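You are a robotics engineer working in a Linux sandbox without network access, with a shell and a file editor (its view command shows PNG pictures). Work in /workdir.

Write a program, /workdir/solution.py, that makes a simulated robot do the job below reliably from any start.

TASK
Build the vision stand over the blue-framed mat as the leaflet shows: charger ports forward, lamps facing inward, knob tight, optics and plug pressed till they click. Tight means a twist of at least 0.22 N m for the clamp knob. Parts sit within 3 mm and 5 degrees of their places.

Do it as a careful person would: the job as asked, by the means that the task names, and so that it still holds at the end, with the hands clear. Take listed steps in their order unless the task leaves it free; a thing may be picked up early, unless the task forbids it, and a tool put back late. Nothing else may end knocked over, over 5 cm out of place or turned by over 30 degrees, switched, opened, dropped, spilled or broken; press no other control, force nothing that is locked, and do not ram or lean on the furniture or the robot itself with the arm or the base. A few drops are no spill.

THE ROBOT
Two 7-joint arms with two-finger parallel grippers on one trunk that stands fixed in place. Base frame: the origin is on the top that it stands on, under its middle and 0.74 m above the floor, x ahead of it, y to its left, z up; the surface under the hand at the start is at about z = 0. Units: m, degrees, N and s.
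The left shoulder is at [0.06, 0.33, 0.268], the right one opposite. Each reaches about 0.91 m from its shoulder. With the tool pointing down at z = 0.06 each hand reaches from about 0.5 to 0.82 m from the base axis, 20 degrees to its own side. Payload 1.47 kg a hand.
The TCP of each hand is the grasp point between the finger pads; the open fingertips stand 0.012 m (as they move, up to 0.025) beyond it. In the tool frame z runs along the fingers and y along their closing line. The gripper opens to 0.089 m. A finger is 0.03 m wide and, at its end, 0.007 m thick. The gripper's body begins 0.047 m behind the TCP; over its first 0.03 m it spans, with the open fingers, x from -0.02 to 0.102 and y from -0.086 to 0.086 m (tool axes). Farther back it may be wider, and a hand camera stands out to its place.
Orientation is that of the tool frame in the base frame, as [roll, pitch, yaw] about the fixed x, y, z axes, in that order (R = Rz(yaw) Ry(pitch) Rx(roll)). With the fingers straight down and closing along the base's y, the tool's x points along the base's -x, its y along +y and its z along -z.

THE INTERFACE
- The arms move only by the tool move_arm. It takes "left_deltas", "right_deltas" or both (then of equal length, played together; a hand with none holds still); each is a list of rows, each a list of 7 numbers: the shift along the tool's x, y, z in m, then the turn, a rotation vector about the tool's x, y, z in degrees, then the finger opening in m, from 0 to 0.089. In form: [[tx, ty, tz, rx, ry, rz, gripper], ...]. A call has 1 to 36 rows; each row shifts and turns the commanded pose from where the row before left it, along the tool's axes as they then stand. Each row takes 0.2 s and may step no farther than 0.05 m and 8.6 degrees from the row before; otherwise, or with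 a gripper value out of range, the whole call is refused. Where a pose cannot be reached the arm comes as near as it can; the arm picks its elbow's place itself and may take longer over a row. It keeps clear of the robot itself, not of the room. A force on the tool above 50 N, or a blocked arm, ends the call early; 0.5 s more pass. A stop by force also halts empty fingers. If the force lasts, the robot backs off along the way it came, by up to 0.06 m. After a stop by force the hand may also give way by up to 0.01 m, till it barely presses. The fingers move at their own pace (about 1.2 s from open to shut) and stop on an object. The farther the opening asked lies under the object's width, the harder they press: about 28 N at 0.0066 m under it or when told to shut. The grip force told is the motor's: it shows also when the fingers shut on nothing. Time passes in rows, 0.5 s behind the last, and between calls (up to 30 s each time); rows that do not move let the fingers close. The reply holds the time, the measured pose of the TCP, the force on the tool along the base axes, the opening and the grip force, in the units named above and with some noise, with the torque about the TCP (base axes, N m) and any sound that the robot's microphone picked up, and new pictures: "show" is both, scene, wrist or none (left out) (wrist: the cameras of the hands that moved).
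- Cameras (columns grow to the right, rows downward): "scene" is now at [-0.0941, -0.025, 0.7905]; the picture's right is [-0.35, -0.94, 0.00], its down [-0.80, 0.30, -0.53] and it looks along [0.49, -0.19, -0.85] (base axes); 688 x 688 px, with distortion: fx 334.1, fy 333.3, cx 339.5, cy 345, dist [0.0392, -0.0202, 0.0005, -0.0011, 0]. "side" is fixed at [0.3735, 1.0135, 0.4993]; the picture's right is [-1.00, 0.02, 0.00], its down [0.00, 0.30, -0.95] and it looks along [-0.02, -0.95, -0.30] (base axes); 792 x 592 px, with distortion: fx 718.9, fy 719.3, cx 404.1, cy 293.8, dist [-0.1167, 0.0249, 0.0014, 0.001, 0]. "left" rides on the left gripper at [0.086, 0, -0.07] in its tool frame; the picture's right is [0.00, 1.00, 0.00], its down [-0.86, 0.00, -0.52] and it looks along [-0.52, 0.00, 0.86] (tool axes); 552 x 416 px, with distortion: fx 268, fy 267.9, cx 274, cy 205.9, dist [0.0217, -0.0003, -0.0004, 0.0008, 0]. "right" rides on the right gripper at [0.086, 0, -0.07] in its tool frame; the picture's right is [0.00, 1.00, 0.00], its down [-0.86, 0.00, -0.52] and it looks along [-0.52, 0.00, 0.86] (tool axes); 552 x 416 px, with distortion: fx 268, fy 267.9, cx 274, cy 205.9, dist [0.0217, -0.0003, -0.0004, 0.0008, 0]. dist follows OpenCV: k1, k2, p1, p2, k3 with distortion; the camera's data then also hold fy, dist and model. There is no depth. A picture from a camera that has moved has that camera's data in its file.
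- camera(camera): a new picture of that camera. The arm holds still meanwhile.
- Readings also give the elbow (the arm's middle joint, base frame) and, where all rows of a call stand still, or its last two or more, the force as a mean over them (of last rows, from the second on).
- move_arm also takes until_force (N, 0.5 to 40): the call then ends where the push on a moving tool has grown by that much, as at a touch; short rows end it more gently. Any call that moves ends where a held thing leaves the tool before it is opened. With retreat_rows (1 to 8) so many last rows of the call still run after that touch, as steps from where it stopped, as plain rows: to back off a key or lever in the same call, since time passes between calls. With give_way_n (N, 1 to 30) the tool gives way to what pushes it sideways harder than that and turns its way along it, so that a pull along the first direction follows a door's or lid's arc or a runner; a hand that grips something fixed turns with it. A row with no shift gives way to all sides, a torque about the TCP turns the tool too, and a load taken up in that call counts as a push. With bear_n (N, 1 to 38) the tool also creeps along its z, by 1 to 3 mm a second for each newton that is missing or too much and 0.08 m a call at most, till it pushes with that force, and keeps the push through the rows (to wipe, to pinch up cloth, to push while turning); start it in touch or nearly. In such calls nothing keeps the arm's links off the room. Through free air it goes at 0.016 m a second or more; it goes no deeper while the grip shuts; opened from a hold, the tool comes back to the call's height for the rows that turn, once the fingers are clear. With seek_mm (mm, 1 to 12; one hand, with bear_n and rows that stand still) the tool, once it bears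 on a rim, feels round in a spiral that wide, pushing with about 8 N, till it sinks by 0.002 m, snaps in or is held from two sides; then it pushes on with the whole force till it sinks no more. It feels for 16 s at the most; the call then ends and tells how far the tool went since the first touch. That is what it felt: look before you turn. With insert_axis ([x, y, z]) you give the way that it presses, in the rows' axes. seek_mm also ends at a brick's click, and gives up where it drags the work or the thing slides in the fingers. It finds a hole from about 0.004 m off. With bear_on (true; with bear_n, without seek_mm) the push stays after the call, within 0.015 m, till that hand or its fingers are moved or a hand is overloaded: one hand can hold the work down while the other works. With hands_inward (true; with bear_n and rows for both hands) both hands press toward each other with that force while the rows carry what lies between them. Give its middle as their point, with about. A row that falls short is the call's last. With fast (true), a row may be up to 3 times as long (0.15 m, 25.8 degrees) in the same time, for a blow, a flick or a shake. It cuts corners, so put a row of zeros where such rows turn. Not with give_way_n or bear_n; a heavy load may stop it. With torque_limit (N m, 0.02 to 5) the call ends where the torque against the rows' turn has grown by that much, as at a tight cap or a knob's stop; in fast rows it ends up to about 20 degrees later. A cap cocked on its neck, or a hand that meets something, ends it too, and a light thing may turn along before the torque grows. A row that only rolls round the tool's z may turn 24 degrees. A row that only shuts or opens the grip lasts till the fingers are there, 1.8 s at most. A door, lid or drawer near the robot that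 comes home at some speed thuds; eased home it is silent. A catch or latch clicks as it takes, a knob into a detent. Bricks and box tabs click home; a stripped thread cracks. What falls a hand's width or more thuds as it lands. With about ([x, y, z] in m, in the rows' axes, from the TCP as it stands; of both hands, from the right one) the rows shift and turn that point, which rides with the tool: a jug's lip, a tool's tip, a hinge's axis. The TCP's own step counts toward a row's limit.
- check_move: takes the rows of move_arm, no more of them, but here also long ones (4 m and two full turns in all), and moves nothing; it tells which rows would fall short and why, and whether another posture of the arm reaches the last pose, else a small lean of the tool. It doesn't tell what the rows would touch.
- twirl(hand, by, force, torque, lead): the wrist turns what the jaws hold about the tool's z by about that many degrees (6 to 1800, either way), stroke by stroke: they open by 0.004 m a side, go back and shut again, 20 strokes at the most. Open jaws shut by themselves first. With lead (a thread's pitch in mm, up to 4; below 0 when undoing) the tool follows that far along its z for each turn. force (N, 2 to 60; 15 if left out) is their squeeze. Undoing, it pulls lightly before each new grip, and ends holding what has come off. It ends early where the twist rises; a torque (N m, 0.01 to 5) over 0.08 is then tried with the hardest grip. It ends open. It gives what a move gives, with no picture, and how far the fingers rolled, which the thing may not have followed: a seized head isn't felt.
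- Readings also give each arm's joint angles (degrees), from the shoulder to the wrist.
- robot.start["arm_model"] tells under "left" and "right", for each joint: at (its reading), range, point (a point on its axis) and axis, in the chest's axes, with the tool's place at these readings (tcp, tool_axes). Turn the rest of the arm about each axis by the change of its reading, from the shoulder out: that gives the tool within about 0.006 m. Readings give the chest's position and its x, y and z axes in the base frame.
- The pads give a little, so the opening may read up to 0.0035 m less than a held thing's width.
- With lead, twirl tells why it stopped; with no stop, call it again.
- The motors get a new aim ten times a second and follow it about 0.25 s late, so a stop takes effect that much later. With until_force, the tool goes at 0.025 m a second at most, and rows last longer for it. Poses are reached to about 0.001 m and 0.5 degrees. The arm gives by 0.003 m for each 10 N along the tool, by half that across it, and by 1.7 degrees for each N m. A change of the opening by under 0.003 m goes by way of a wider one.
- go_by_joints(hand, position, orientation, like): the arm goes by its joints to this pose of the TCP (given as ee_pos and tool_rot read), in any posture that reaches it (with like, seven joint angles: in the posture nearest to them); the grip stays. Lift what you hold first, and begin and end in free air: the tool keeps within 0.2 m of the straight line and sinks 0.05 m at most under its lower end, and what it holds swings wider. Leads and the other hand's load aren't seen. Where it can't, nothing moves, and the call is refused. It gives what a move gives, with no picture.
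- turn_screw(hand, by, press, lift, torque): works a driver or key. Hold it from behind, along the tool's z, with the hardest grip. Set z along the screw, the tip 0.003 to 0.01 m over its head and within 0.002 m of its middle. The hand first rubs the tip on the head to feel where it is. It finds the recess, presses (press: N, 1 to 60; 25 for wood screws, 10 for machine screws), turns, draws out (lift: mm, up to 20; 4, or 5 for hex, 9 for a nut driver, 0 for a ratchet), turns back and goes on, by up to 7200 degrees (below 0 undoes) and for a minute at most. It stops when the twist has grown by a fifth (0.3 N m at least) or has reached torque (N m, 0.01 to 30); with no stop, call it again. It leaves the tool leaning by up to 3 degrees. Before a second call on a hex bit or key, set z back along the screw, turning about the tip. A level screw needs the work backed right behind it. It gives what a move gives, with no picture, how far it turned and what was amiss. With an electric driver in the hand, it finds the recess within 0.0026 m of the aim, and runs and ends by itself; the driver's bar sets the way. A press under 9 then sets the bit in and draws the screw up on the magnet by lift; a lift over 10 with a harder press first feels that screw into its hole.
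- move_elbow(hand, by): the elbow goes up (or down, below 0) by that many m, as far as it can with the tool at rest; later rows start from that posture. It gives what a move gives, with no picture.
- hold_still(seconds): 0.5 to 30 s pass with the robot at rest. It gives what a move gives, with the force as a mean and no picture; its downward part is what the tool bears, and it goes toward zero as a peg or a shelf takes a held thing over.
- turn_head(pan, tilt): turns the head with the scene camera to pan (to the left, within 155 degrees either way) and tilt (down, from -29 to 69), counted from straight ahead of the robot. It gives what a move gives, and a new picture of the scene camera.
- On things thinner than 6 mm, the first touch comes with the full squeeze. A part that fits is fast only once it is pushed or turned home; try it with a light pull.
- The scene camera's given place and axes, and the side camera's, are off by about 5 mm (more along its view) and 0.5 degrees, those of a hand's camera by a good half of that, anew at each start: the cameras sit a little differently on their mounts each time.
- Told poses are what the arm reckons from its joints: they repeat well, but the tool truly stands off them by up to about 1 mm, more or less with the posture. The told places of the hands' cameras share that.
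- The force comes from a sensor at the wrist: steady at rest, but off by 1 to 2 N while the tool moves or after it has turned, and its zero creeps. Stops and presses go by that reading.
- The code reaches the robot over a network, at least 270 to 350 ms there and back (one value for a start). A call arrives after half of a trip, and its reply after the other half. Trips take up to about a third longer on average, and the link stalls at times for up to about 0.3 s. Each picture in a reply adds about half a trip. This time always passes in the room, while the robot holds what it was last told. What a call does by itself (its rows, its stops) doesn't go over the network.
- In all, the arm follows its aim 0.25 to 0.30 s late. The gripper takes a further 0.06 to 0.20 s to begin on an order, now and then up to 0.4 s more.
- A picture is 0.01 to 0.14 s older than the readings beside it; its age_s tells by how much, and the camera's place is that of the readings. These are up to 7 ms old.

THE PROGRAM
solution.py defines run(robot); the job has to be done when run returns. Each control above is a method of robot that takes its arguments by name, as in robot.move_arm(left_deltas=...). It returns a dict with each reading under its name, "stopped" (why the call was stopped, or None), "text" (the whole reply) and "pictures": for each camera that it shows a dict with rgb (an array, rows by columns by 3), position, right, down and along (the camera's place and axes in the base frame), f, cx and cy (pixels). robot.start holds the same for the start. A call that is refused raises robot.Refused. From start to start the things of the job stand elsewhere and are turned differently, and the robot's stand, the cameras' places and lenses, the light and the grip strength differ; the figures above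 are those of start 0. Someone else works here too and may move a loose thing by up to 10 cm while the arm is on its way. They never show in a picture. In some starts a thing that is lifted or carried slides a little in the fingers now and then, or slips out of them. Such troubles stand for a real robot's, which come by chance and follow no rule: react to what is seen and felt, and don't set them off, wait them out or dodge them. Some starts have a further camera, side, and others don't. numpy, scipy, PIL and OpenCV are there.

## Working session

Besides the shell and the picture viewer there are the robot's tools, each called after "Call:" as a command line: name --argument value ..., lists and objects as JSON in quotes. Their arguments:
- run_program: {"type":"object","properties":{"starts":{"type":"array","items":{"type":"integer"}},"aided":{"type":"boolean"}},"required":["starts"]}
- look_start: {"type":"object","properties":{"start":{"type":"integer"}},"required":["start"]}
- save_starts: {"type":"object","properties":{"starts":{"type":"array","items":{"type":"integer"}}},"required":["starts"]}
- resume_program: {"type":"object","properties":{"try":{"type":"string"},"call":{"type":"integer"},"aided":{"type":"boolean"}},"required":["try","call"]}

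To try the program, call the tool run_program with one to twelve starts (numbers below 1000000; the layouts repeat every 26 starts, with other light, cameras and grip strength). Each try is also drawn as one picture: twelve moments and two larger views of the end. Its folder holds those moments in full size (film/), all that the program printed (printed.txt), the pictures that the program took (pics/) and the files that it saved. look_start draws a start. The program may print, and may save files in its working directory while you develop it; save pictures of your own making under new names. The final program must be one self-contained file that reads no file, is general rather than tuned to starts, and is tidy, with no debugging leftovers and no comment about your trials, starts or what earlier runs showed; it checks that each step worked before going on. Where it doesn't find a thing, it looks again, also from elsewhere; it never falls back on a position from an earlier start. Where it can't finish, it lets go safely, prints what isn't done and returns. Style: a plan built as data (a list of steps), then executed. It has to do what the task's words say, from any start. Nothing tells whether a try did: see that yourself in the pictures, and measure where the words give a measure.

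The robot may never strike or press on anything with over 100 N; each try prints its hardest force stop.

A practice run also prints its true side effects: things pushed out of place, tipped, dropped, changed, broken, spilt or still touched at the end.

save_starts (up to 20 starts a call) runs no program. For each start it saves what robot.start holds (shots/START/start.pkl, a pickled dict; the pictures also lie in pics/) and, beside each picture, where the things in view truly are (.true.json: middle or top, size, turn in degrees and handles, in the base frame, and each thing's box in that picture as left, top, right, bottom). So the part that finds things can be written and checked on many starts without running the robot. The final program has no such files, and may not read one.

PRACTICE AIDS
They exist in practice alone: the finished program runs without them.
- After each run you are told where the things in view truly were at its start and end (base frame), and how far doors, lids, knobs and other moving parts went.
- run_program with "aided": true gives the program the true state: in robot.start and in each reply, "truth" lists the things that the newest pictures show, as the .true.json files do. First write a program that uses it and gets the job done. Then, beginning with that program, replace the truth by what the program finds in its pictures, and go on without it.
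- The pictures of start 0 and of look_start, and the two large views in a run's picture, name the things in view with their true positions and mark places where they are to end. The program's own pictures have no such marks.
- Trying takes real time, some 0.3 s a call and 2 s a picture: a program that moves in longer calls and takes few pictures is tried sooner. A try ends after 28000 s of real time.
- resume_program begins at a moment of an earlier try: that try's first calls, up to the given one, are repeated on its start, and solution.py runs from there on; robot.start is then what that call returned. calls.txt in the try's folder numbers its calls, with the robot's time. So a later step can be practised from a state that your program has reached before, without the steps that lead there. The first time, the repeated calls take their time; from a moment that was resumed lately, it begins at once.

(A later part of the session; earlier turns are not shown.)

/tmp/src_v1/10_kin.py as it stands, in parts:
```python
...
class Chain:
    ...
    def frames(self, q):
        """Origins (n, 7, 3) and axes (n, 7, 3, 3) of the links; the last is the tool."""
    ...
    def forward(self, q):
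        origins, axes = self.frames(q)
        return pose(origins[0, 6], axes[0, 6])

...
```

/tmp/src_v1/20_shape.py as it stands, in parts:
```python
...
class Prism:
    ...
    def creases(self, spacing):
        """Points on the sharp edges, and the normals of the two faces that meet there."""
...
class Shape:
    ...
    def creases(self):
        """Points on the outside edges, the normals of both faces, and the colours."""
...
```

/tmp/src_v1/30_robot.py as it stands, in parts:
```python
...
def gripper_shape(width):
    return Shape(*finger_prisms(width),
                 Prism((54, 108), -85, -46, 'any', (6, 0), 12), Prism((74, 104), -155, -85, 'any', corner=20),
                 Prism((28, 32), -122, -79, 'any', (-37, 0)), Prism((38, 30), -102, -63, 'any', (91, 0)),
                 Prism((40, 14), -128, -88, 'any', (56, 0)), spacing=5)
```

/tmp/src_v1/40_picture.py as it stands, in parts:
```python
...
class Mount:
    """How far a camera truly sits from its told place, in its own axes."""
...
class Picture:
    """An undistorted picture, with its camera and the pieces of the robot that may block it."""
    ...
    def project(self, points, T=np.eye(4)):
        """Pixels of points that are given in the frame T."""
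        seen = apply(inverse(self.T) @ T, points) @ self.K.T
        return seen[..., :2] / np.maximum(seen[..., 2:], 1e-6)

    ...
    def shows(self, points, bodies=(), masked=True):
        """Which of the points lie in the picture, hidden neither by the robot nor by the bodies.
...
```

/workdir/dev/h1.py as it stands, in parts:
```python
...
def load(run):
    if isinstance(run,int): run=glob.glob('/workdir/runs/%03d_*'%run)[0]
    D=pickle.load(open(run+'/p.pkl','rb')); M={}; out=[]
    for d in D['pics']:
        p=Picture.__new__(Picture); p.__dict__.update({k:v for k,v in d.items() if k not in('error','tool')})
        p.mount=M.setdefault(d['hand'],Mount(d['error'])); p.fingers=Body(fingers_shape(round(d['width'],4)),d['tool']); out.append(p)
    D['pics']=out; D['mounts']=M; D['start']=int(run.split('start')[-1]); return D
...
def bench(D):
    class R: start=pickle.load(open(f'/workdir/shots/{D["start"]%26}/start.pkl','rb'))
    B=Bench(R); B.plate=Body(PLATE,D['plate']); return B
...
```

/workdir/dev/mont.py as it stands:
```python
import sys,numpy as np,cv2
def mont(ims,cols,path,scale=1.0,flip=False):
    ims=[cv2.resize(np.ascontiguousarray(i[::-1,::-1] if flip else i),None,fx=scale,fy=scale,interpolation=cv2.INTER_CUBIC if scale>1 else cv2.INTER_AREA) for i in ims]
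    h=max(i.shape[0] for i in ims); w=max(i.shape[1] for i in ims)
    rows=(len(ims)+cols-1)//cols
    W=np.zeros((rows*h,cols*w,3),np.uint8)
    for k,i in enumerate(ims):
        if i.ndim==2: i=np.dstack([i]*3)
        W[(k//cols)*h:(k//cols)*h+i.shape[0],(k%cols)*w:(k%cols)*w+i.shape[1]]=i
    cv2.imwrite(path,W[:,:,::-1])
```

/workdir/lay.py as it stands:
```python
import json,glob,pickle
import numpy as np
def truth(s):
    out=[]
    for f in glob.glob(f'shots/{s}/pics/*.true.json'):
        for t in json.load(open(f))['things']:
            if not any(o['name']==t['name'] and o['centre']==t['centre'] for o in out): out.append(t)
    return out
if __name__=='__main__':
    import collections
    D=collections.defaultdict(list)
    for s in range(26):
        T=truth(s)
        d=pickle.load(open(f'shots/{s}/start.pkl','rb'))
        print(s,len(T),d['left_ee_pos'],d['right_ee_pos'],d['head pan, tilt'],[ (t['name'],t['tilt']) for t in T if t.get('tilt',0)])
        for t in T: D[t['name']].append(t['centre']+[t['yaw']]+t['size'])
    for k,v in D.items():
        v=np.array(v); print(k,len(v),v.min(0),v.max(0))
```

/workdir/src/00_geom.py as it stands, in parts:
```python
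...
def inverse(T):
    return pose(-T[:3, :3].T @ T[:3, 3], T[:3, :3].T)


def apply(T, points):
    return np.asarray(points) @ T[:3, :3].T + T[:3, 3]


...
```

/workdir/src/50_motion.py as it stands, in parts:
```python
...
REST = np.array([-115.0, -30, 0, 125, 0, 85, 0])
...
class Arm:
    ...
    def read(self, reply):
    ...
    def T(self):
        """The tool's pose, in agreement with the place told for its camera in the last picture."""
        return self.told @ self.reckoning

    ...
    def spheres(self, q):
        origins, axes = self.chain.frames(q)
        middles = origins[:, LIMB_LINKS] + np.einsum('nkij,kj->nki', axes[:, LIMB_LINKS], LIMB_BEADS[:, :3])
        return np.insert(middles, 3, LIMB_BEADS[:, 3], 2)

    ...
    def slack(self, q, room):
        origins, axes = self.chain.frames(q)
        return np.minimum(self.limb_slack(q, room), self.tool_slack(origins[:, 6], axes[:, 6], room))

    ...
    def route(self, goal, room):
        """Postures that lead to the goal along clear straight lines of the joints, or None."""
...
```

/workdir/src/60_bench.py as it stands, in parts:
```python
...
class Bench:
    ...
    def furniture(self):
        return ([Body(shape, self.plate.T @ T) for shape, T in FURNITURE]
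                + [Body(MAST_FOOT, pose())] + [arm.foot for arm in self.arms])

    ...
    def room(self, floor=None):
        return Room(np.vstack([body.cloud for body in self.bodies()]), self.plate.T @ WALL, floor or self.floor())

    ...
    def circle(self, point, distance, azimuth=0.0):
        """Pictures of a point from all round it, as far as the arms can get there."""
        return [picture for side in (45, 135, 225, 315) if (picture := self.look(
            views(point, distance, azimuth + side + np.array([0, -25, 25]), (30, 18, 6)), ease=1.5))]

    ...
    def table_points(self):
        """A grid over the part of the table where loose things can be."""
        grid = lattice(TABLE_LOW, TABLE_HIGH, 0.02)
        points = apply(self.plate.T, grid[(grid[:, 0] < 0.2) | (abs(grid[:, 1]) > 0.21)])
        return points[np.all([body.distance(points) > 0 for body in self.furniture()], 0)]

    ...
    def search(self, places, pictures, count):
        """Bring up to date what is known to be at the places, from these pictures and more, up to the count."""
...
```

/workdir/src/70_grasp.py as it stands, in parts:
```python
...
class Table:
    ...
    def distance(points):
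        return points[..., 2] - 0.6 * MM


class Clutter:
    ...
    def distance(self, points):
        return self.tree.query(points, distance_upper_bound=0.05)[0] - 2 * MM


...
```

View /workdir/runs/019_start16/film.png

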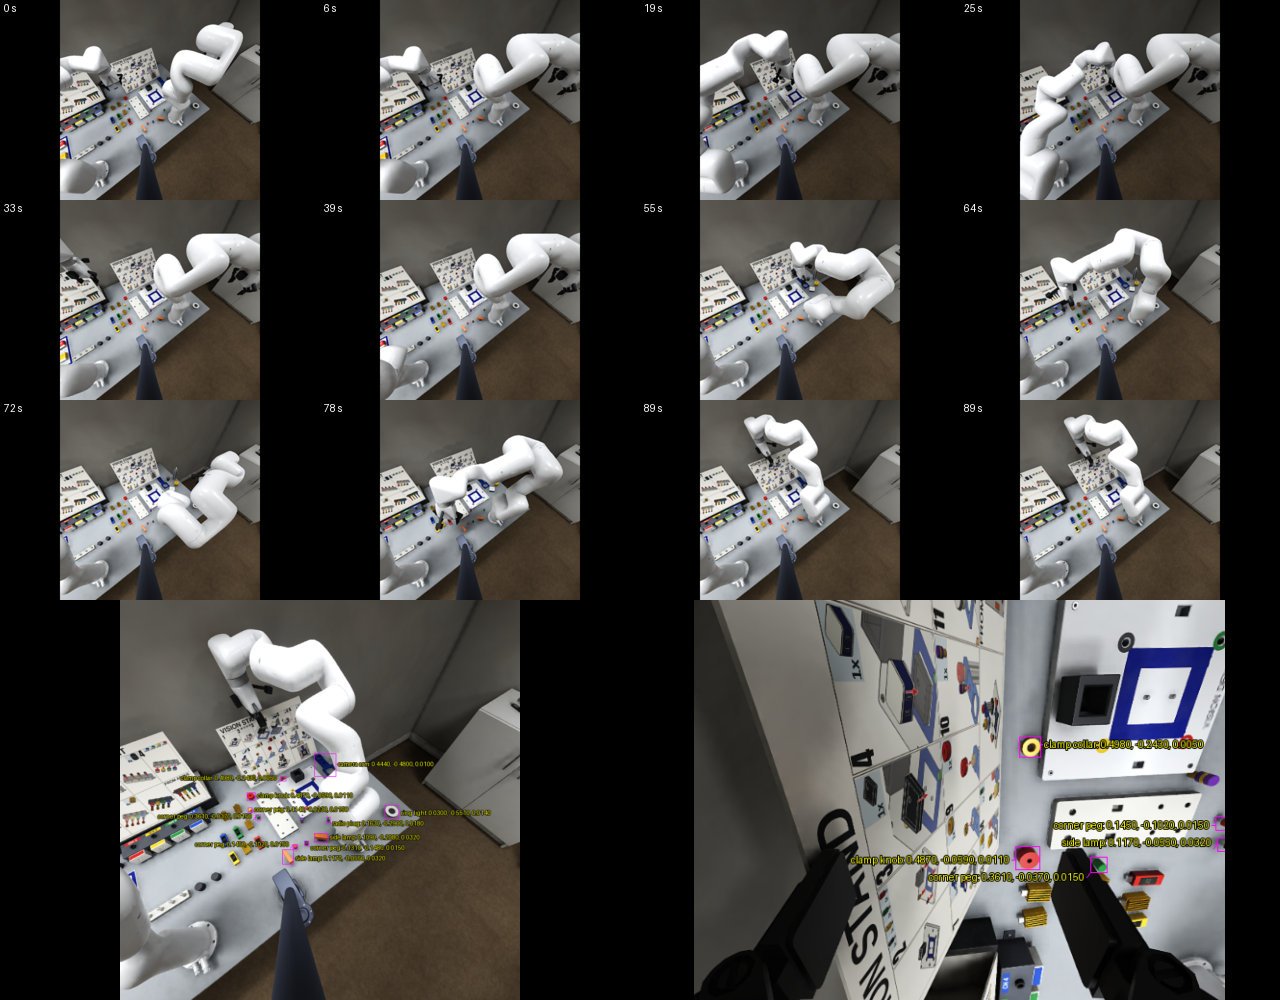

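```bash
cd /workdir && grep "#3[3-6]\|calibrated" runs/019_start16/log.txt | cut -c1-200; tail -2 runs/019_start16/calls.txt | cut -c1-500; for s in 1 2 4 5 7 8 9 17; do echo $s $(ls runs/019_start$s) $(grep -c "#" runs/019_start$s/log.txt) $(tail -1 runs/019_start$s/log.txt | cut -c1-100); done; ls -la --time-style=full-iso runs/019_start{1,2,14}/ | cut -c30-100
```

```text
calibrated left 4 0.18457610228404991 [-2.42 -1.04 -2.05 -0.64 -2.12  0.89]
calibrated right 4 0.2595036691265747 [ 1.63 -0.67  0.97  1.47  2.28 -1.  ]
  #33 go_by_joints r  t 84.1 p [ 527.7 -638.4  222.5] F [ 0.6 -1.9 -0.1] M [0.29 0.1  0.02] w 88.9 0.1  dq1 q[-27  20  -9  92   6  71  52]
  #34 move_arm r 1r {'show': 'wrist'} t 85.2 p [ 528.1 -637.9  222.3] F [ 0.6 -1.8  0. ] M [0.28 0.1  0.02] w 88.9 0.0 
  #35 go_by_joints r  t 87.0 p [ 528.2 -638.3  321.8] F [ 0.9 -1.8 -0.4] M [0.28 0.13 0.02] w 88.9 0.0  dq0 q[-28  19  -9  76   6  87  53]
  #36 go_by_joints r  t 89.1 p [ 634.6 -248.   277.2] F [ 1.5 -2.8  0.3] M [ 0.35  0.21 -0.04] w 88.9 0.0  dq35 q[ 11  29   0  69  -6  90 101] stops so far: 1, the hardest at 50 N stopped (right hand)
35 87.0 s go_by_joints
36 89.1 s go_by_joints
1 log.txt pics printed.txt solution.py 69 pic 17
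2 log.txt pics printed.txt solution.py 60 pic 17
4 log.txt pics printed.txt solution.py 56 pic 17
5 log.txt pics printed.txt solution.py 71 pic 17
7 log.txt pics printed.txt solution.py 69 pic 17
8 log.txt pics printed.txt solution.py 68 pic 17
9 log.txt pics printed.txt solution.py 69 pic 17
17 log.txt pics printed.txt solution.py 68 pic 17


096 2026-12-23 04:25:14.464682410 +0000 .
096 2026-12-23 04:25:19.220682196 +0000 ..
096 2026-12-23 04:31:11.753369535 +0000 .link
726 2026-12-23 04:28:20.004674078 +0000 log.txt
096 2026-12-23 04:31:11.748666365 +0000 pics
  0 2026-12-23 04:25:14.047131931 +0000 printed.txt
473 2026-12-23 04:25:13.537015560 +0000 solution.py



4096 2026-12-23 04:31:18.012666083 +0000 .
4096 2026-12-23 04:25:19.220682196 +0000 ..
1296 1970-01-01 00:00:00.000000000 +0000 calls.txt
4096 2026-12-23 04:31:17.304666115 +0000 film
0082 1970-01-01 00:00:00.000000000 +0000 film.png
8392 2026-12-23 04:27:13.556677062 +0000 log.txt
4096 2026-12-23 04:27:13.522794393 +0000 pics
   0 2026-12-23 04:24:51.232021788 +0000 printed.txt
2473 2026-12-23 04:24:50.685878214 +0000 solution.py



096 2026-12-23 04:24:49.856683515 +0000 .
096 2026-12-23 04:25:19.220682196 +0000 ..
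096 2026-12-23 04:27:10.260677210 +0000 .link
486 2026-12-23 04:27:10.292677208 +0000 log.txt
096 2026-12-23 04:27:10.259704413 +0000 pics
  0 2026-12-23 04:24:49.466409969 +0000 printed.txt
473 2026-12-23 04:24:48.949193910 +0000 solution.py
```

```bash
cd /workdir && export OMP_NUM_THREADS=1 OPENBLAS_NUM_THREADS=1; ls -la runs/019_start1/.link | head; cat > /tmp/t.py <<'E'
exec(open('dev/h1.py').read())
log=lambda *a:None
D=load('runs/019_start16'); B=bench(D); a=B.arms[1]; B.arms[0].q=REST; B.arms[0].waiting=B.arms[0].spheres(REST)[0]
q=np.array([11,29,0,69,-6,90,101.]); room=B.room(); T=a.chain.forward(q); print(T, a.slack(q,room))
T[:3,3]=[.6346,-.248,.2772]
P=apply(T,gripper_shape(0.089).cloud); L=B.furniture()[1]; d=L.distance(P); print(d.min(),apply(inverse(L.T),P[d.argmin()])*1e3,P[d.argmin()])
a.q=D['pics'][-1].q; B.handicaps={x:0 for x in B.arms}; B.active=a
def travel(goal,room):
    r=a.route(goal,room); print('route',np.round(r)); line=np.linspace(r[-2],r[-1],12); print(np.c_[np.round(line),a.chain.frames(line)[0][:,6]*1e3,a.slack(line,room)*1e3].round()); raise SystemExit
a.travel=travel
ims=[]
for p in D['pics']:
    if p.shows(apply(L.T,[[0.14,0,0]])).all() or p.shows(apply(L.T,[[0.14,.2,0]])).all() or p.shows(apply(L.T,[[0.14,-.2,0]])).all():
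        im=p.rgb.copy()
        for u in p.project(L.shape.creases[0],L.T):
            if abs(u).max()<2000: cv2.circle(im,tuple(np.round(u).astype(int).tolist()),0,(0,255,255),-1)
        ims.append(im)
mont(ims[:4],2,'pics/a.png')
B.search(B.table_points(),D['pics'],18)
E
python3 /tmp/t.py
```

```text
total 956
drwxr-xr-x 2 agent agent   4096 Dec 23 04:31 .
drwxr-xr-x 4 agent agent   4096 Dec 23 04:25 ..
-rw-r--r-- 1 agent agent   5465 Jan  1  1970 answer0
-rw-r--r-- 1 agent agent   3881 Jan  1  1970 answer1
-rw-r--r-- 1 agent agent   4202 Jan  1  1970 answer10
-rw-r--r-- 1 agent agent   3869 Jan  1  1970 answer11
-rw-r--r-- 1 agent agent   3871 Jan  1  1970 answer12
-rw-r--r-- 1 agent agent   3887 Jan  1  1970 answer13
-rw-r--r-- 1 agent agent   3891 Jan  1  1970 answer14
[[ 0.01 -0.99 -0.12  0.63]
 [-0.99  0.   -0.13 -0.24]
 [ 0.13  0.12 -0.98  0.27]
 [ 0.    0.    0.    1.  ]] [0.]
0.016951482601042248 [155.52  62.02  16.03] [ 0.69 -0.24  0.27]Traceback (most recent call last):
  File "/tmp/t.py", line 18, in <module>
    mont(ims[:4],2,'pics/a.png')
    ~~~~^^^^^^^^^^^^^^^^^^^^^^^^
  File "<string>", line 4, in mont
ValueError: max() iterable argument is empty
```

View /workdir/pics/a.png

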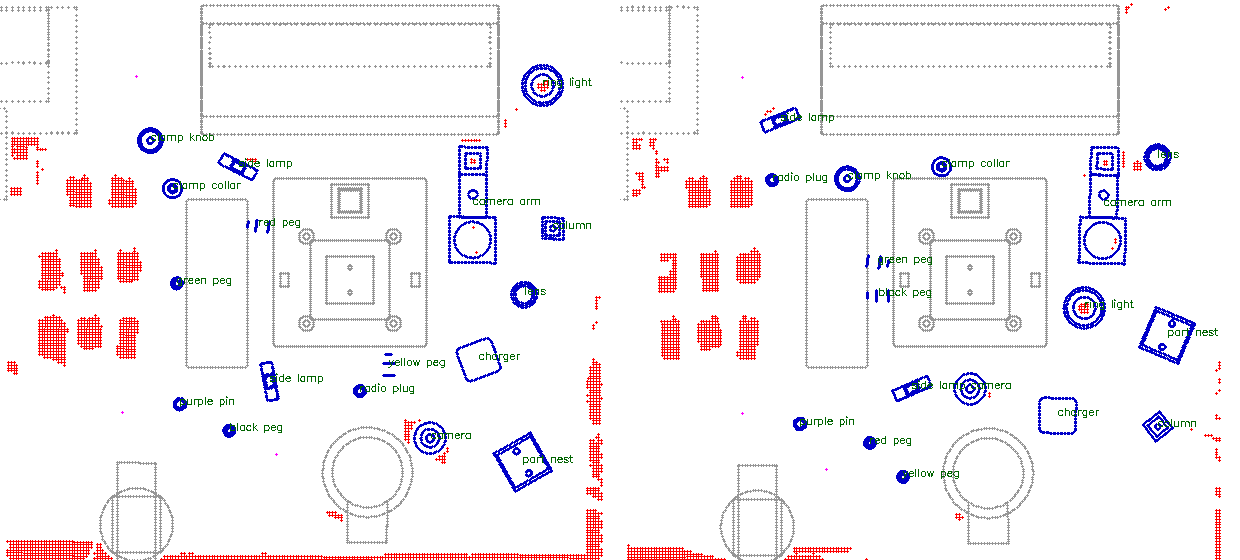

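```bash
cd /workdir && export OMP_NUM_THREADS=1 OPENBLAS_NUM_THREADS=1; cat > /tmp/t.py <<'E'
exec(open('dev/h1.py').read())
ims=[]
def draw(p,L):
    im=p.rgb.copy()
    for u in p.project(L.shape.creases[0],L.T):
        if abs(u).max()<2000: cv2.circle(im,tuple(np.round(u).astype(int).tolist()),0,(0,255,255),-1)
    return im
for r in ('019_start0','019_start10','013_start14'):
    D=load('runs/'+r); B=bench(D); L=B.furniture()[1]
    top=apply(L.T,[[x,y,0] for x in (0.05,.1,.15) for y in (-.21,-.2,0,.2,.21)])
    ps=sorted(D['pics'],key=lambda p:-p.shows(top).sum()); ims.append(draw(ps[0],L))
    S=B.robot.start['pictures']
    if 'side' in S: 
        p=Picture(S['side'],Mount()); c=p.project(L.middle).astype(int); im=draw(p,L); ims.append(cv2.resize(im[max(c[1]-130,0):c[1]+130,max(c[0]-170,0):c[0]+170],None,fx=1.6,fy=1.6))
    else: ims.append(draw(ps[1],L))
mont(ims,3,'pics/a.png')
E
python3 /tmp/t.py
```

```text
(no output)
```

View /workdir/pics/a.png

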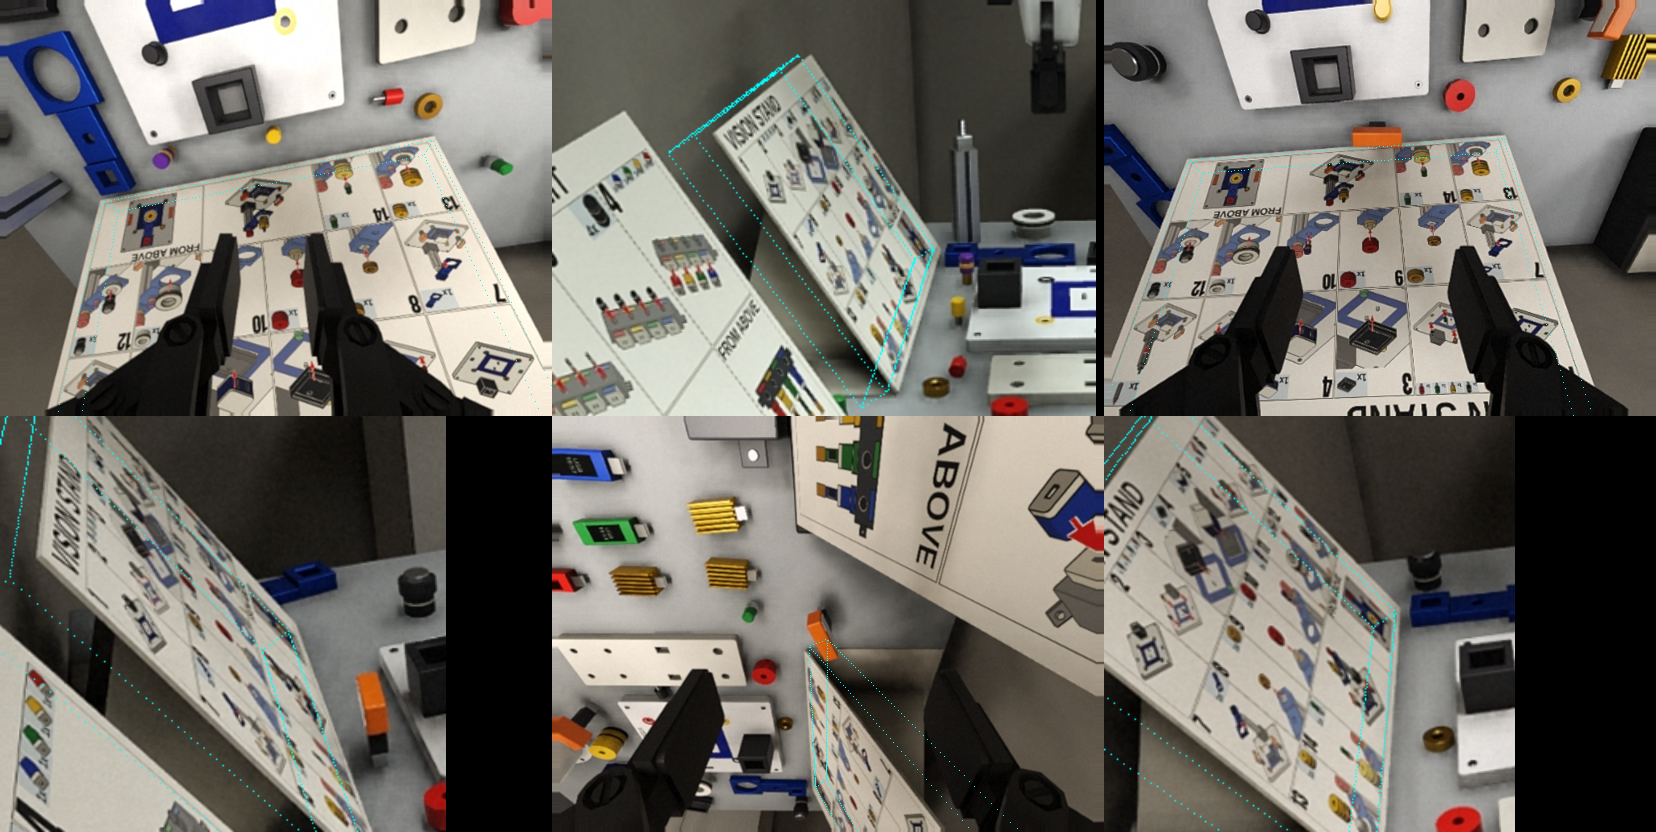

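```bash
cd /workdir && ls && wc -l src/*.py dev/*.py && cat mk.sh lg.sh && free -m && nproc
```

```text
__pycache__
dev
lay.py
lg.sh
mk.sh
pics
runs
shots
solution.py
src
start0
    80 src/00_geom.py
   100 src/10_kin.py
   201 src/20_shape.py
    71 src/30_robot.py
    29 src/35_parts.py
    99 src/36_kit.py
   245 src/40_picture.py
   165 src/45_search.py
   181 src/46_find.py
   288 src/50_motion.py
   191 src/60_bench.py
   308 src/70_grasp.py
   274 src/80_job.py
    30 dev/base0.py
    13 dev/e1.py
    18 dev/e10.py
     9 dev/e11.py
    12 dev/e12.py
    24 dev/e2.py
    29 dev/e3.py
    12 dev/e4.py
     7 dev/e5.py
    31 dev/e6.py
    21 dev/e7.py
    14 dev/e8.py
    37 dev/e9.py
     4 dev/ed.py
     1 dev/h0.py
    82 dev/h1.py
    15 dev/kin0.py
    10 dev/mont.py
    23 dev/pic0.py
    50 dev/spy.py
    12 dev/t_c2.py
    17 dev/t_c3.py
    16 dev/t_c4.py
    23 dev/t_cal.py
    14 dev/t_cl.py
     9 dev/t_col.py
    12 dev/t_cu.py
    12 dev/t_find.py
    14 dev/t_fing.py
    19 dev/t_gr.py
    12 dev/t_leaf.py
    28 dev/t_m.py
    20 dev/t_meas.py
    12 dev/t_or.py
    16 dev/t_pl.py
    15 dev/t_plate.py
    21 dev/t_ref.py
    20 dev/t_sph.py
    17 dev/t_top.py
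    26 dev/x0.py
  3009 total
#!/bin/bash
cd /workdir; cat src/*.py "$@" > solution.py; python3 -m py_compile solution.py; date
#!/bin/bash
# lg.sh run from-pattern [to-pattern]
sed -n "/$2/,/${3:-^STEP}/p" runs/$1/log.txt | sed "s/np.float64//g; s/  */ /g; s/'insert_axis': \[[^]]*\]//; s/move_arm //; s/stops so far: [^N]*N//; s/; the commanded pose.*//; s/go_by_joints/J/; s/\(\.[0-9]\)[0-9]*\([] ].* F \)/\1\2/" | grep -v "^ pic" | cut -c1-${W:-330}
               total        used        free      shared  buff/cache   available
Mem:            3984         345        3322          13         541        3639
Swap:              0           0           0
2
```

```bash
cd /workdir && cat src/00_geom.py src/10_kin.py src/20_shape.py src/30_robot.py
```

```text
import heapq
import itertools
from collections import Counter
from contextlib import suppress
from dataclasses import dataclass, field, replace
from functools import cache, cached_property

import cv2
import numpy as np
from scipy import ndimage
from scipy.spatial import cKDTree
from scipy.spatial.transform import Rotation

MM = 1e-3
EX, EY, EZ = np.eye(3)


# ---------------------------------------------------------------- geometry
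# A pose is a 4 x 4 matrix. Lengths are in metres and angles in degrees.

def pose(position=(0, 0, 0), rotation=None):
    T = np.eye(4)
    T[:3, 3] = position
    if rotation is not None:
        T[:3, :3] = rotation
    return T


def shift(x=0.0, y=0.0, z=0.0):
    return pose((x, y, z))


def turn(axis, angle):
    return pose(rotation=cv2.Rodrigues(np.radians(angle) * np.asarray(axis, float))[0])


def inverse(T):
    return pose(-T[:3, :3].T @ T[:3, 3], T[:3, :3].T)


def apply(T, points):
    return np.asarray(points) @ T[:3, :3].T + T[:3, 3]


def unit(v):
    return v / np.maximum(np.linalg.norm(v, axis=-1, keepdims=True), 1e-12)


def nudge(step):
    """The pose for a small step: a shift, then a rotation vector in radians."""
    return pose(step[:3], cv2.Rodrigues(np.asarray(step[3:6], float))[0])


def step_of(T):
    return np.r_[T[:3, 3], Rotation.from_matrix(T[:3, :3]).as_rotvec()]


def apart(A, B):
    """Distance and angle between two poses."""
    step = step_of(inverse(A) @ B)
    return np.linalg.norm(step[:3]), np.degrees(np.linalg.norm(step[3:]))


def angle_between(a, b):
    return np.degrees(np.arccos(np.clip(unit(a) @ unit(b), -1, 1)))


def heading(v):
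    return np.degrees(np.arctan2(v[1], v[0]))


def wrap(angle):
    return (angle + 180) % 360 - 180


def lattice(low, high, cell):
    """Points at z = 0 on a square grid between two corners."""
    return np.mgrid[low[0]:high[0]:cell, low[1]:high[1]:cell, 0:1].reshape(3, -1).T


# ---------------------------------------------------------------- kinematics

def spin(axis, radians):
    """Rotation matrices about the y or z axis for an array of angles."""
    c, s = np.cos(radians), np.sin(radians)
    i, j = {'y': (2, 0), 'z': (0, 1)}[axis]
    R = np.zeros(np.shape(radians) + (3, 3))
    R[..., 3 - i - j, 3 - i - j] = 1
    R[..., i, i], R[..., j, j], R[..., j, i], R[..., i, j] = c, c, s, -s
    return R


def transposed(R):
    return np.swapaxes(R, -1, -2)


class Chain:
    """One arm's joints, which turn about z, y, z, y, z, y, z when it stands straight up."""

    def __init__(self, model, chest):
        T, points, axes = np.eye(4), [], []
        for point, axis, at in zip(np.array(model['point']), np.array(model['axis']), model['at']):
            points.append(apply(T, point))
            axes.append(T[:3, :3] @ axis)
            T = T @ pose(point) @ turn(unit(axis), -at) @ pose(-point)
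        self.shoulder = points[0] + chest
        self.upper = (points[3] - points[0]) * [1, 0, 1]
        self.fore = (points[5] - points[3]) * [1, 0, 1]
        self.hand = (apply(T, model['tcp']) - points[5]) * [1, 0, 1]
        self.tool = np.round(T[:3, :3] @ np.array(model['tool_axes']).T)
        self.sign = np.sign(np.sum(axes, axis=1))
        self.low, self.high = np.array(model['range']).T

    def frames(self, q):
        """Origins (n, 7, 3) and axes (n, 7, 3, 3) of the links; the last is the tool."""
        q = np.radians(np.atleast_2d(q) * self.sign)
        R, axes = np.eye(3), []
        for i, name in enumerate('zyzyzyz'):
            R = R @ spin(name, q[:, i])
            axes.append(R)
        axes[6] = R @ self.tool
        shoulder = np.broadcast_to(self.shoulder, (len(q), 3))
        elbow = shoulder + axes[2] @ self.upper
        wrist = elbow + axes[3] @ self.fore
        tcp = wrist + axes[5] @ self.hand
        return np.stack([shoulder] * 3 + [elbow, wrist, wrist, tcp], 1), np.stack(axes, 1)

    def forward(self, q):
        origins, axes = self.frames(q)
        return pose(origins[0, 6], axes[0, 6])

    def postures(self, T, step=5.0, margin=1.0):
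        """All joint angles (n, 7) that put the tool at T, sampled along the last joint."""
        q7 = np.radians(np.arange(-175 + step / 2, 175, step))
        R6 = T[:3, :3] @ self.tool.T @ spin('z', -q7)
        reach = T[:3, 3] - R6 @ self.hand - self.shoulder
        a, b = np.linalg.norm(self.upper), np.linalg.norm(self.fore)
        bend = (np.sum(reach ** 2, 1) - a * a - b * b) / (2 * a * b)
        q4 = (np.arccos(np.clip(bend, -1, 1)) + np.arctan2(*self.upper[::2])
              - np.arctan2(*self.fore[::2]))
        at4 = spin('y', -q4) @ self.upper + self.fore
        at6 = np.einsum('nji,nj->ni', R6, reach)
        sine = -at6[:, 1] / np.where(abs(at4[:, 0]) < 1e-9, 1e-9, at4[:, 0])
        ok = np.flatnonzero((abs(bend) < 0.995) & (abs(sine) < 1))
        q5 = np.r_[np.arcsin(sine[ok]), np.pi - np.arcsin(sine[ok])]
        q4, q7, R6, at4, at6 = (v[np.r_[ok, ok]] for v in (q4, q7, R6, at4, at6))
        q6 = np.arctan2(at4[:, 0] * np.cos(q5), at4[:, 2]) - np.arctan2(at6[:, 0], at6[:, 2])
        R3 = R6 @ spin('y', -q6) @ spin('z', -q5) @ spin('y', -q4)
        q1 = np.arctan2(R3[:, 1, 2], R3[:, 0, 2])
        q2 = np.arccos(np.clip(R3[:, 2, 2], -1, 1))
        q3 = np.arctan2(R3[:, 2, 1], -R3[:, 2, 0])
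        q = np.r_[np.c_[q1, q2, q3, q4, q5, q6, q7],
                  np.c_[q1 + np.pi, -q2, q3 + np.pi, q4, q5, q6, q7]]
        q = wrap(np.degrees(q)) * self.sign
        q[:, 3] %= 360
        return q[np.all((q > self.low + margin) & (q < self.high - margin), 1)]

    def follow(self, q, T):
        """The joints after the tool has gone to T with the least joint motion, or None."""
        q = np.array(q, float)
        for _ in range(40):
            origins, axes = self.frames(q)
            origins, axes = origins[0], axes[0]
            error = np.r_[T[:3, 3] - origins[6], 0.3 * cv2.Rodrigues(T[:3, :3] @ axes[6].T)[0][:, 0]]
            size = np.linalg.norm(error)
            if size < 2e-4:
                return q
            about = axes[np.arange(7), :, [2, 1, 2, 1, 2, 1, 2]] * self.sign[:, None]
            J = np.c_[np.cross(about, origins[6] - origins), 0.3 * about].T
            error *= min(1, 0.03 / size)
            for _ in range(2):
                change = np.degrees(J.T @ np.linalg.solve(J @ J.T + 1e-5 * np.eye(6), error))
                blocked = (q + change < self.low + 0.5) | (q + change > self.high - 0.5)
                if not blocked.any():
                    break
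                J[:, blocked] = 0
            q = np.clip(q + change, self.low + 0.5, self.high - 0.5)
        return None


# ---------------------------------------------------------------- shapes

class Prism:
    """An upright prism on a rounded rectangle, given in mm. One without a colour is a hole."""

    def __init__(self, size, bottom, top, colour=None, at=(0, 0), corner=0.0):
        self.half = np.array(size) * MM / 2
        self.bottom, self.top = bottom * MM, top * MM
        self.colour = colour
        self.at = np.array(at) * MM
        self.corner = corner * MM

    def distance(self, x, y, z):
        """Signed distance from the surface, below zero inside."""
        dx = abs(x - self.at[0]) - (self.half[0] - self.corner)
        dy = abs(y - self.at[1]) - (self.half[1] - self.corner)
        side = self.join(dx, dy) - self.corner
        return self.join(side, np.maximum(self.bottom - z, z - self.top))

    @staticmethod
    def join(a, b):
        return np.sqrt(np.maximum(a, 0) ** 2 + np.maximum(b, 0) ** 2) + np.minimum(np.maximum(a, b), 0)

    def corners(self):
        """For each corner, counterclockwise: the middle of its rounding and the normals beside it."""
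        normals = [EX, EY, -EX, -EY, EX]
        return [(np.r_[self.at + (a + b)[:2] * (self.half - self.corner), 0], a, b)
                for a, b in itertools.pairwise(normals)]

    def outline(self, spacing):
        """Points round the section at z = 0, and their normals."""
        points, normals, corners = [], [], self.corners()
        for (middle, a, b), (following, _, _) in zip(corners, corners[1:] + corners[:1]):
            arc = spaced(0, np.pi / 2, self.corner * np.pi / 2, spacing)[:, None]
            line = spaced(0, 1, np.linalg.norm(following - middle), spacing)[:, None]
            normals += [a * np.cos(arc) + b * np.sin(arc), b + 0 * line]
            points += [middle + 0 * arc, middle + (following - middle) * line]
        normals = np.vstack(normals)
        return np.vstack(points) + self.corner * normals, normals

    def heights(self, spacing):
        return spaced(self.bottom, self.top, self.top - self.bottom, spacing)

    def surface(self, spacing):
        """Points on all faces, and their normals."""
        ring, outward = self.outline(spacing)
        grid = np.array(list(itertools.product(*(spaced(-h, h, 2 * h, spacing) for h in self.half))))
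        grid = grid + self.at
        cap = np.c_[grid, 0 * grid[:, 0]][self.distance(*grid.T, (self.bottom + self.top) / 2) < 0]
        faces = [(ring + z * EZ, outward) for z in self.heights(spacing)]
        faces += [(cap + self.top * EZ, EZ + 0 * cap), (cap + self.bottom * EZ, -EZ + 0 * cap)]
        return map(np.vstack, zip(*faces))

    def creases(self, spacing):
        """Points on the sharp edges, and the normals of the two faces that meet there."""
        ring, outward = self.outline(spacing)
        side = 1 if self.colour else -1
        edges = [(ring + z * EZ, side * outward, cap + 0 * ring)
                 for z, cap in ((self.top, EZ), (self.bottom, -EZ))]
        if not self.corner:
            up = self.heights(spacing)[:, None] * EZ
            edges += [(middle + up, side * a + 0 * up, side * b + 0 * up)
                      for middle, a, b in self.corners()]
        return map(np.vstack, zip(*edges))

    def flanks(self, eye, spacing):
        """Points where lines of sight graze the rounded corners, and their normals."""
        found = [(np.zeros((0, 3)), np.zeros((0, 3)))]
        up = self.heights(spacing)[:, None] * EZ
        for middle, a, b in self.corners():
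            way = (eye - middle)[:2]
            if np.hypot(*way) > self.corner:
                for side in (1, -1):
                    angle = np.arctan2(way[1], way[0]) + side * np.arccos(self.corner / np.hypot(*way))
                    normal = np.array([np.cos(angle), np.sin(angle), 0])
                    if normal @ a > 0 and normal @ b >= 0:
                        found.append((middle + self.corner * normal + up, normal + 0 * up))
        return map(np.vstack, zip(*found))


def rod(diameter, bottom, top, colour=None, at=(0, 0)):
    return Prism((diameter, diameter), bottom, top, colour, at, diameter / 2)


def spaced(first, last, length, spacing):
    """The middles of the equal pieces, no longer than spacing, that a stretch is cut into."""
    count = int(np.ceil(length / spacing - 1e-6))
    return first + (last - first) * (np.arange(count) + 0.5) / max(count, 1)


class Shape:
    """A body made by adding prisms and cutting holes, in the order given. Prints colour what lies in them."""

    def __init__(self, *prisms, prints=(), spacing=2.0):
        self.prisms, self.prints = prisms, prints
        self.spacing = spacing * MM
        solid = [p for p in prisms if p.colour]
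        self.low = np.min([np.r_[p.at - p.half, p.bottom] for p in solid], 0)
        self.high = np.max([np.r_[p.at + p.half, p.top] for p in solid], 0)
        self.middle = (self.low + self.high) / 2
        self.radius = np.linalg.norm(self.high - self.low) / 2

    def distance(self, points):
        x, y, z = np.ascontiguousarray(np.moveaxis(points, -1, 0))
        nearest = np.inf
        for prism in self.prisms:
            d = prism.distance(x, y, z)
            nearest = np.minimum(nearest, d) if prism.colour else np.maximum(nearest, -d)
        return nearest

    @cached_property
    def skin(self):
        """Points on the outside, their normals and their colours."""
        pieces = []
        for prism in self.prisms:
            points, normals = prism.surface(self.spacing)
            normals = normals if prism.colour else -normals
            bare = ((self.distance(points + 2e-5 * normals) > 0)
                    & (self.distance(points - 2e-5 * normals) < 0))
            pieces.append((points[bare], normals[bare], np.full(bare.sum(), prism.colour or 'any')))
        points, normals, colours = map(np.concatenate, zip(*pieces))
        for prism in self.prints:
            colours = np.where(prism.distance(*points.T) < 0, prism.colour, colours)
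        return points, normals, colours

    @cached_property
    def creases(self):
        """Points on the outside edges, the normals of both faces, and the colours."""
        pieces = []
        for prism in self.prisms:
            points, a, b = prism.creases(self.spacing)
            bare = ((self.distance(points + 2e-5 * (a + b)) > 0)
                    | (self.distance(points + 2e-5 * (a - b)) > 0))
            bare &= self.distance(points - 2e-5 * (a + b)) < 0
            pieces.append((points[bare], a[bare], b[bare], np.full(bare.sum(), prism.colour or 'any')))
        return tuple(map(np.concatenate, zip(*pieces)))

    @cached_property
    def cloud(self):
        """Points all over the outside, for clearance checks."""
        return np.r_[thinned(self.skin[0], 4 * MM), thinned(self.creases[0], 3 * MM)]

    def edges(self, eye):
        """The edges seen from a point: points, tangents, which of them bound a face, and the colours."""
        points, a, b, colours = self.creases
        sees_a, sees_b = (np.sum((eye - points) * n, 1) > 0 for n in (a, b))
        seen = sees_a | sees_b
        pieces = [(points[seen], np.cross(a, b)[seen], (sees_a != sees_b)[seen], colours[seen])]
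        for prism in self.prisms:
            if prism.colour and prism.corner and prism.top - prism.bottom > MM:
                points, _ = prism.flanks(eye, self.spacing)
                pieces.append((points, EZ + 0 * points, np.ones(len(points), bool), np.full(len(points), prism.colour)))
        pieces = list(map(np.concatenate, zip(*pieces)))
        seen = ~self.hides(pieces[0], eye)
        return [piece[seen] for piece in pieces]

    def hides(self, points, eye, margin=-0.1 * MM):
        """Which of the points this body, grown by the margin, hides from the eye."""
        way = eye - points + 1e-12
        ends = (np.array([self.low - margin, self.high + margin])[:, None] - points) / way
        first, last = np.maximum(ends.min(0).max(1), 0), np.minimum(ends.max(0).min(1), 1)
        hidden = last > first
        if hidden.any():
            along = first[hidden, None] + (last - first)[hidden, None] * np.linspace(0.1, 1, 20) ** 1.5
            samples = points[hidden, None] + along[..., None] * way[hidden, None]
            hidden[hidden] = self.distance(samples).min(1) < margin
        return hidden


def thinned(points, cell):
    """One point for each cube of that size."""
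    return points[np.unique(np.round(points / cell), axis=0, return_index=True)[1]]


@dataclass(eq=False)
class Body:
    """A shape at a pose."""
    shape: Shape
    T: np.ndarray

    @property
    def middle(self):
        return apply(self.T, self.shape.middle)

    @property
    def cloud(self):
        return apply(self.T, self.shape.cloud)

    def distance(self, points):
        return self.shape.distance(apply(inverse(self.T), points))

    def hides(self, points, eye, margin=-0.1 * MM):
        back = inverse(self.T)
        return self.shape.hides(apply(back, points), apply(back, eye), margin)

    def beside(self, bodies, reach):
        """Those of the other bodies that may come within that reach of this one."""
        return [body for body in bodies
                if body is not self and body.distance(self.middle[None])[0] < self.shape.radius + reach]


# ---------------------------------------------------------------- the robot's own shape

OPEN = 0.089
DOWN = pose(rotation=np.diag([-1.0, 1.0, -1.0]))
HAND_CAMERA = shift(0.086, 0, -0.0695) @ turn(EY, -31.16) @ turn(EZ, 90)
PAD_WIDTH, PAD_LENGTH, PAD_THICKNESS = 30.5, 41, 7

# Capsules along the arm: link, both ends in that link's axes, radius; mm.
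LIMBS = [
    (0, (0, 0, -230), (0, 0, 0), 50), (0, (0, 0, 0), (0, 65, 0), 46),
    (1, (0, 68, 0), (0, 68, 105), 44), (1, (0, 68, 105), (0, 0, 105), 44),
    (1, (0, 0, 105), (0, 0, 215), 44),
    (2, (0, 0, 215), (52, 0, 293), 43), (2, (52, 0, 293), (52, -62, 293), 42),
    (3, (0, -66, 0), (-78, -66, 60), 40), (3, (-78, -66, 60), (-78, 0, 60), 40),
    (3, (-78, 0, 60), (-78, 0, 185), 40),
    (4, (0, 0, -157), (0, -52, -85), 31), (4, (0, -52, -85), (0, -50, 0), 35),
    (5, (0, -30, 0), (0, 0, 0), 38), (5, (0, 0, 0), (-76, 0, 0), 38),
    (5, (-76, 0, -12), (-76, 0, 90), 40),
    (6, (2, -16, -125), (5, -24, -70), 34), (6, (2, 16, -125), (5, 24, -70), 34),
    (6, (-35, 0, -110), (-35, 0, -90), 21), (6, (55, 0, -108), (91, 0, -83), 20),
]
MAST_POLE = ((-15, 0, 90), (-160, 0, 740), 25)
HEAD = ((-160, 0, 740), (-130, 0, 800), 90)
MAST_FOOT = Shape(rod(104, 0, 40, 'any', (-16, 0)), Prism((80, 68), 40, 72, 'any', (-16, 0)),
                  Prism((190, 54), 72, 92, 'any', (-23, 0)), spacing=4)
ARM_FOOT = Shape(rod(128, 0, 12, 'any'), rod(100, 12, 170, 'any'),
                 Prism((60, 56), 12, 50, 'any', (-70, 0)), spacing=4)


def beads(first, last, radius):
    """A capsule given in mm, as spheres (n, 4)."""
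    count = 1 + int(np.ceil(np.linalg.norm(np.subtract(last, first)) / (0.8 * radius)))
    return np.linspace((*first, radius), (*last, radius), count) * MM


MAST_BEADS = np.r_[beads(*MAST_POLE), beads(*HEAD)]
LIMB_BEADS = np.vstack([beads(*limb[1:]) for limb in LIMBS])
LIMB_LINKS = np.concatenate([[limb[0]] * len(beads(*limb[1:])) for limb in LIMBS])


def tip_reach(width):
    """How far the fingertips stand beyond the TCP; they swing forward as they close."""
    link, inset = 55 * MM, 9 * MM
    ahead = np.sqrt(link ** 2 - (np.array([width, OPEN]) / 2 - inset) ** 2)
    return 12 * MM + ahead[0] - ahead[1]


def finger_prisms(width):
    """Both pads, then the fingers' backs and their links, in the tool's axes."""
    half, tip = width / MM / 2, tip_reach(width) / MM
    # Width, from and to how far behind the tip, from and to how far out of the pad's face.
    pieces = [(PAD_WIDTH, 0, PAD_LENGTH, 0, PAD_THICKNESS), (18, 10, 42, 6, 14), (26, 40, 54, 0, 20),
              (28, 50, 62, -10, 28), (14, 58, 70, 5, 36), (14, 66, 92, 10, 48 - half / 7)]
    return [Prism((across, outer - inner), tip - back, tip - front, 'dark',
                  (0, side * (half + (inner + outer) / 2)))
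            for across, front, back, inner, outer in pieces for side in (1, -1)]


@cache
def fingers_shape(width):
    return Shape(*finger_prisms(width))


@cache
def gripper_shape(width):
    return Shape(*finger_prisms(width),
                 Prism((54, 108), -85, -46, 'any', (6, 0), 12), Prism((74, 104), -155, -85, 'any', corner=20),
                 Prism((28, 32), -122, -79, 'any', (-37, 0)), Prism((38, 30), -102, -63, 'any', (91, 0)),
                 Prism((40, 14), -128, -88, 'any', (56, 0)), spacing=5)
```

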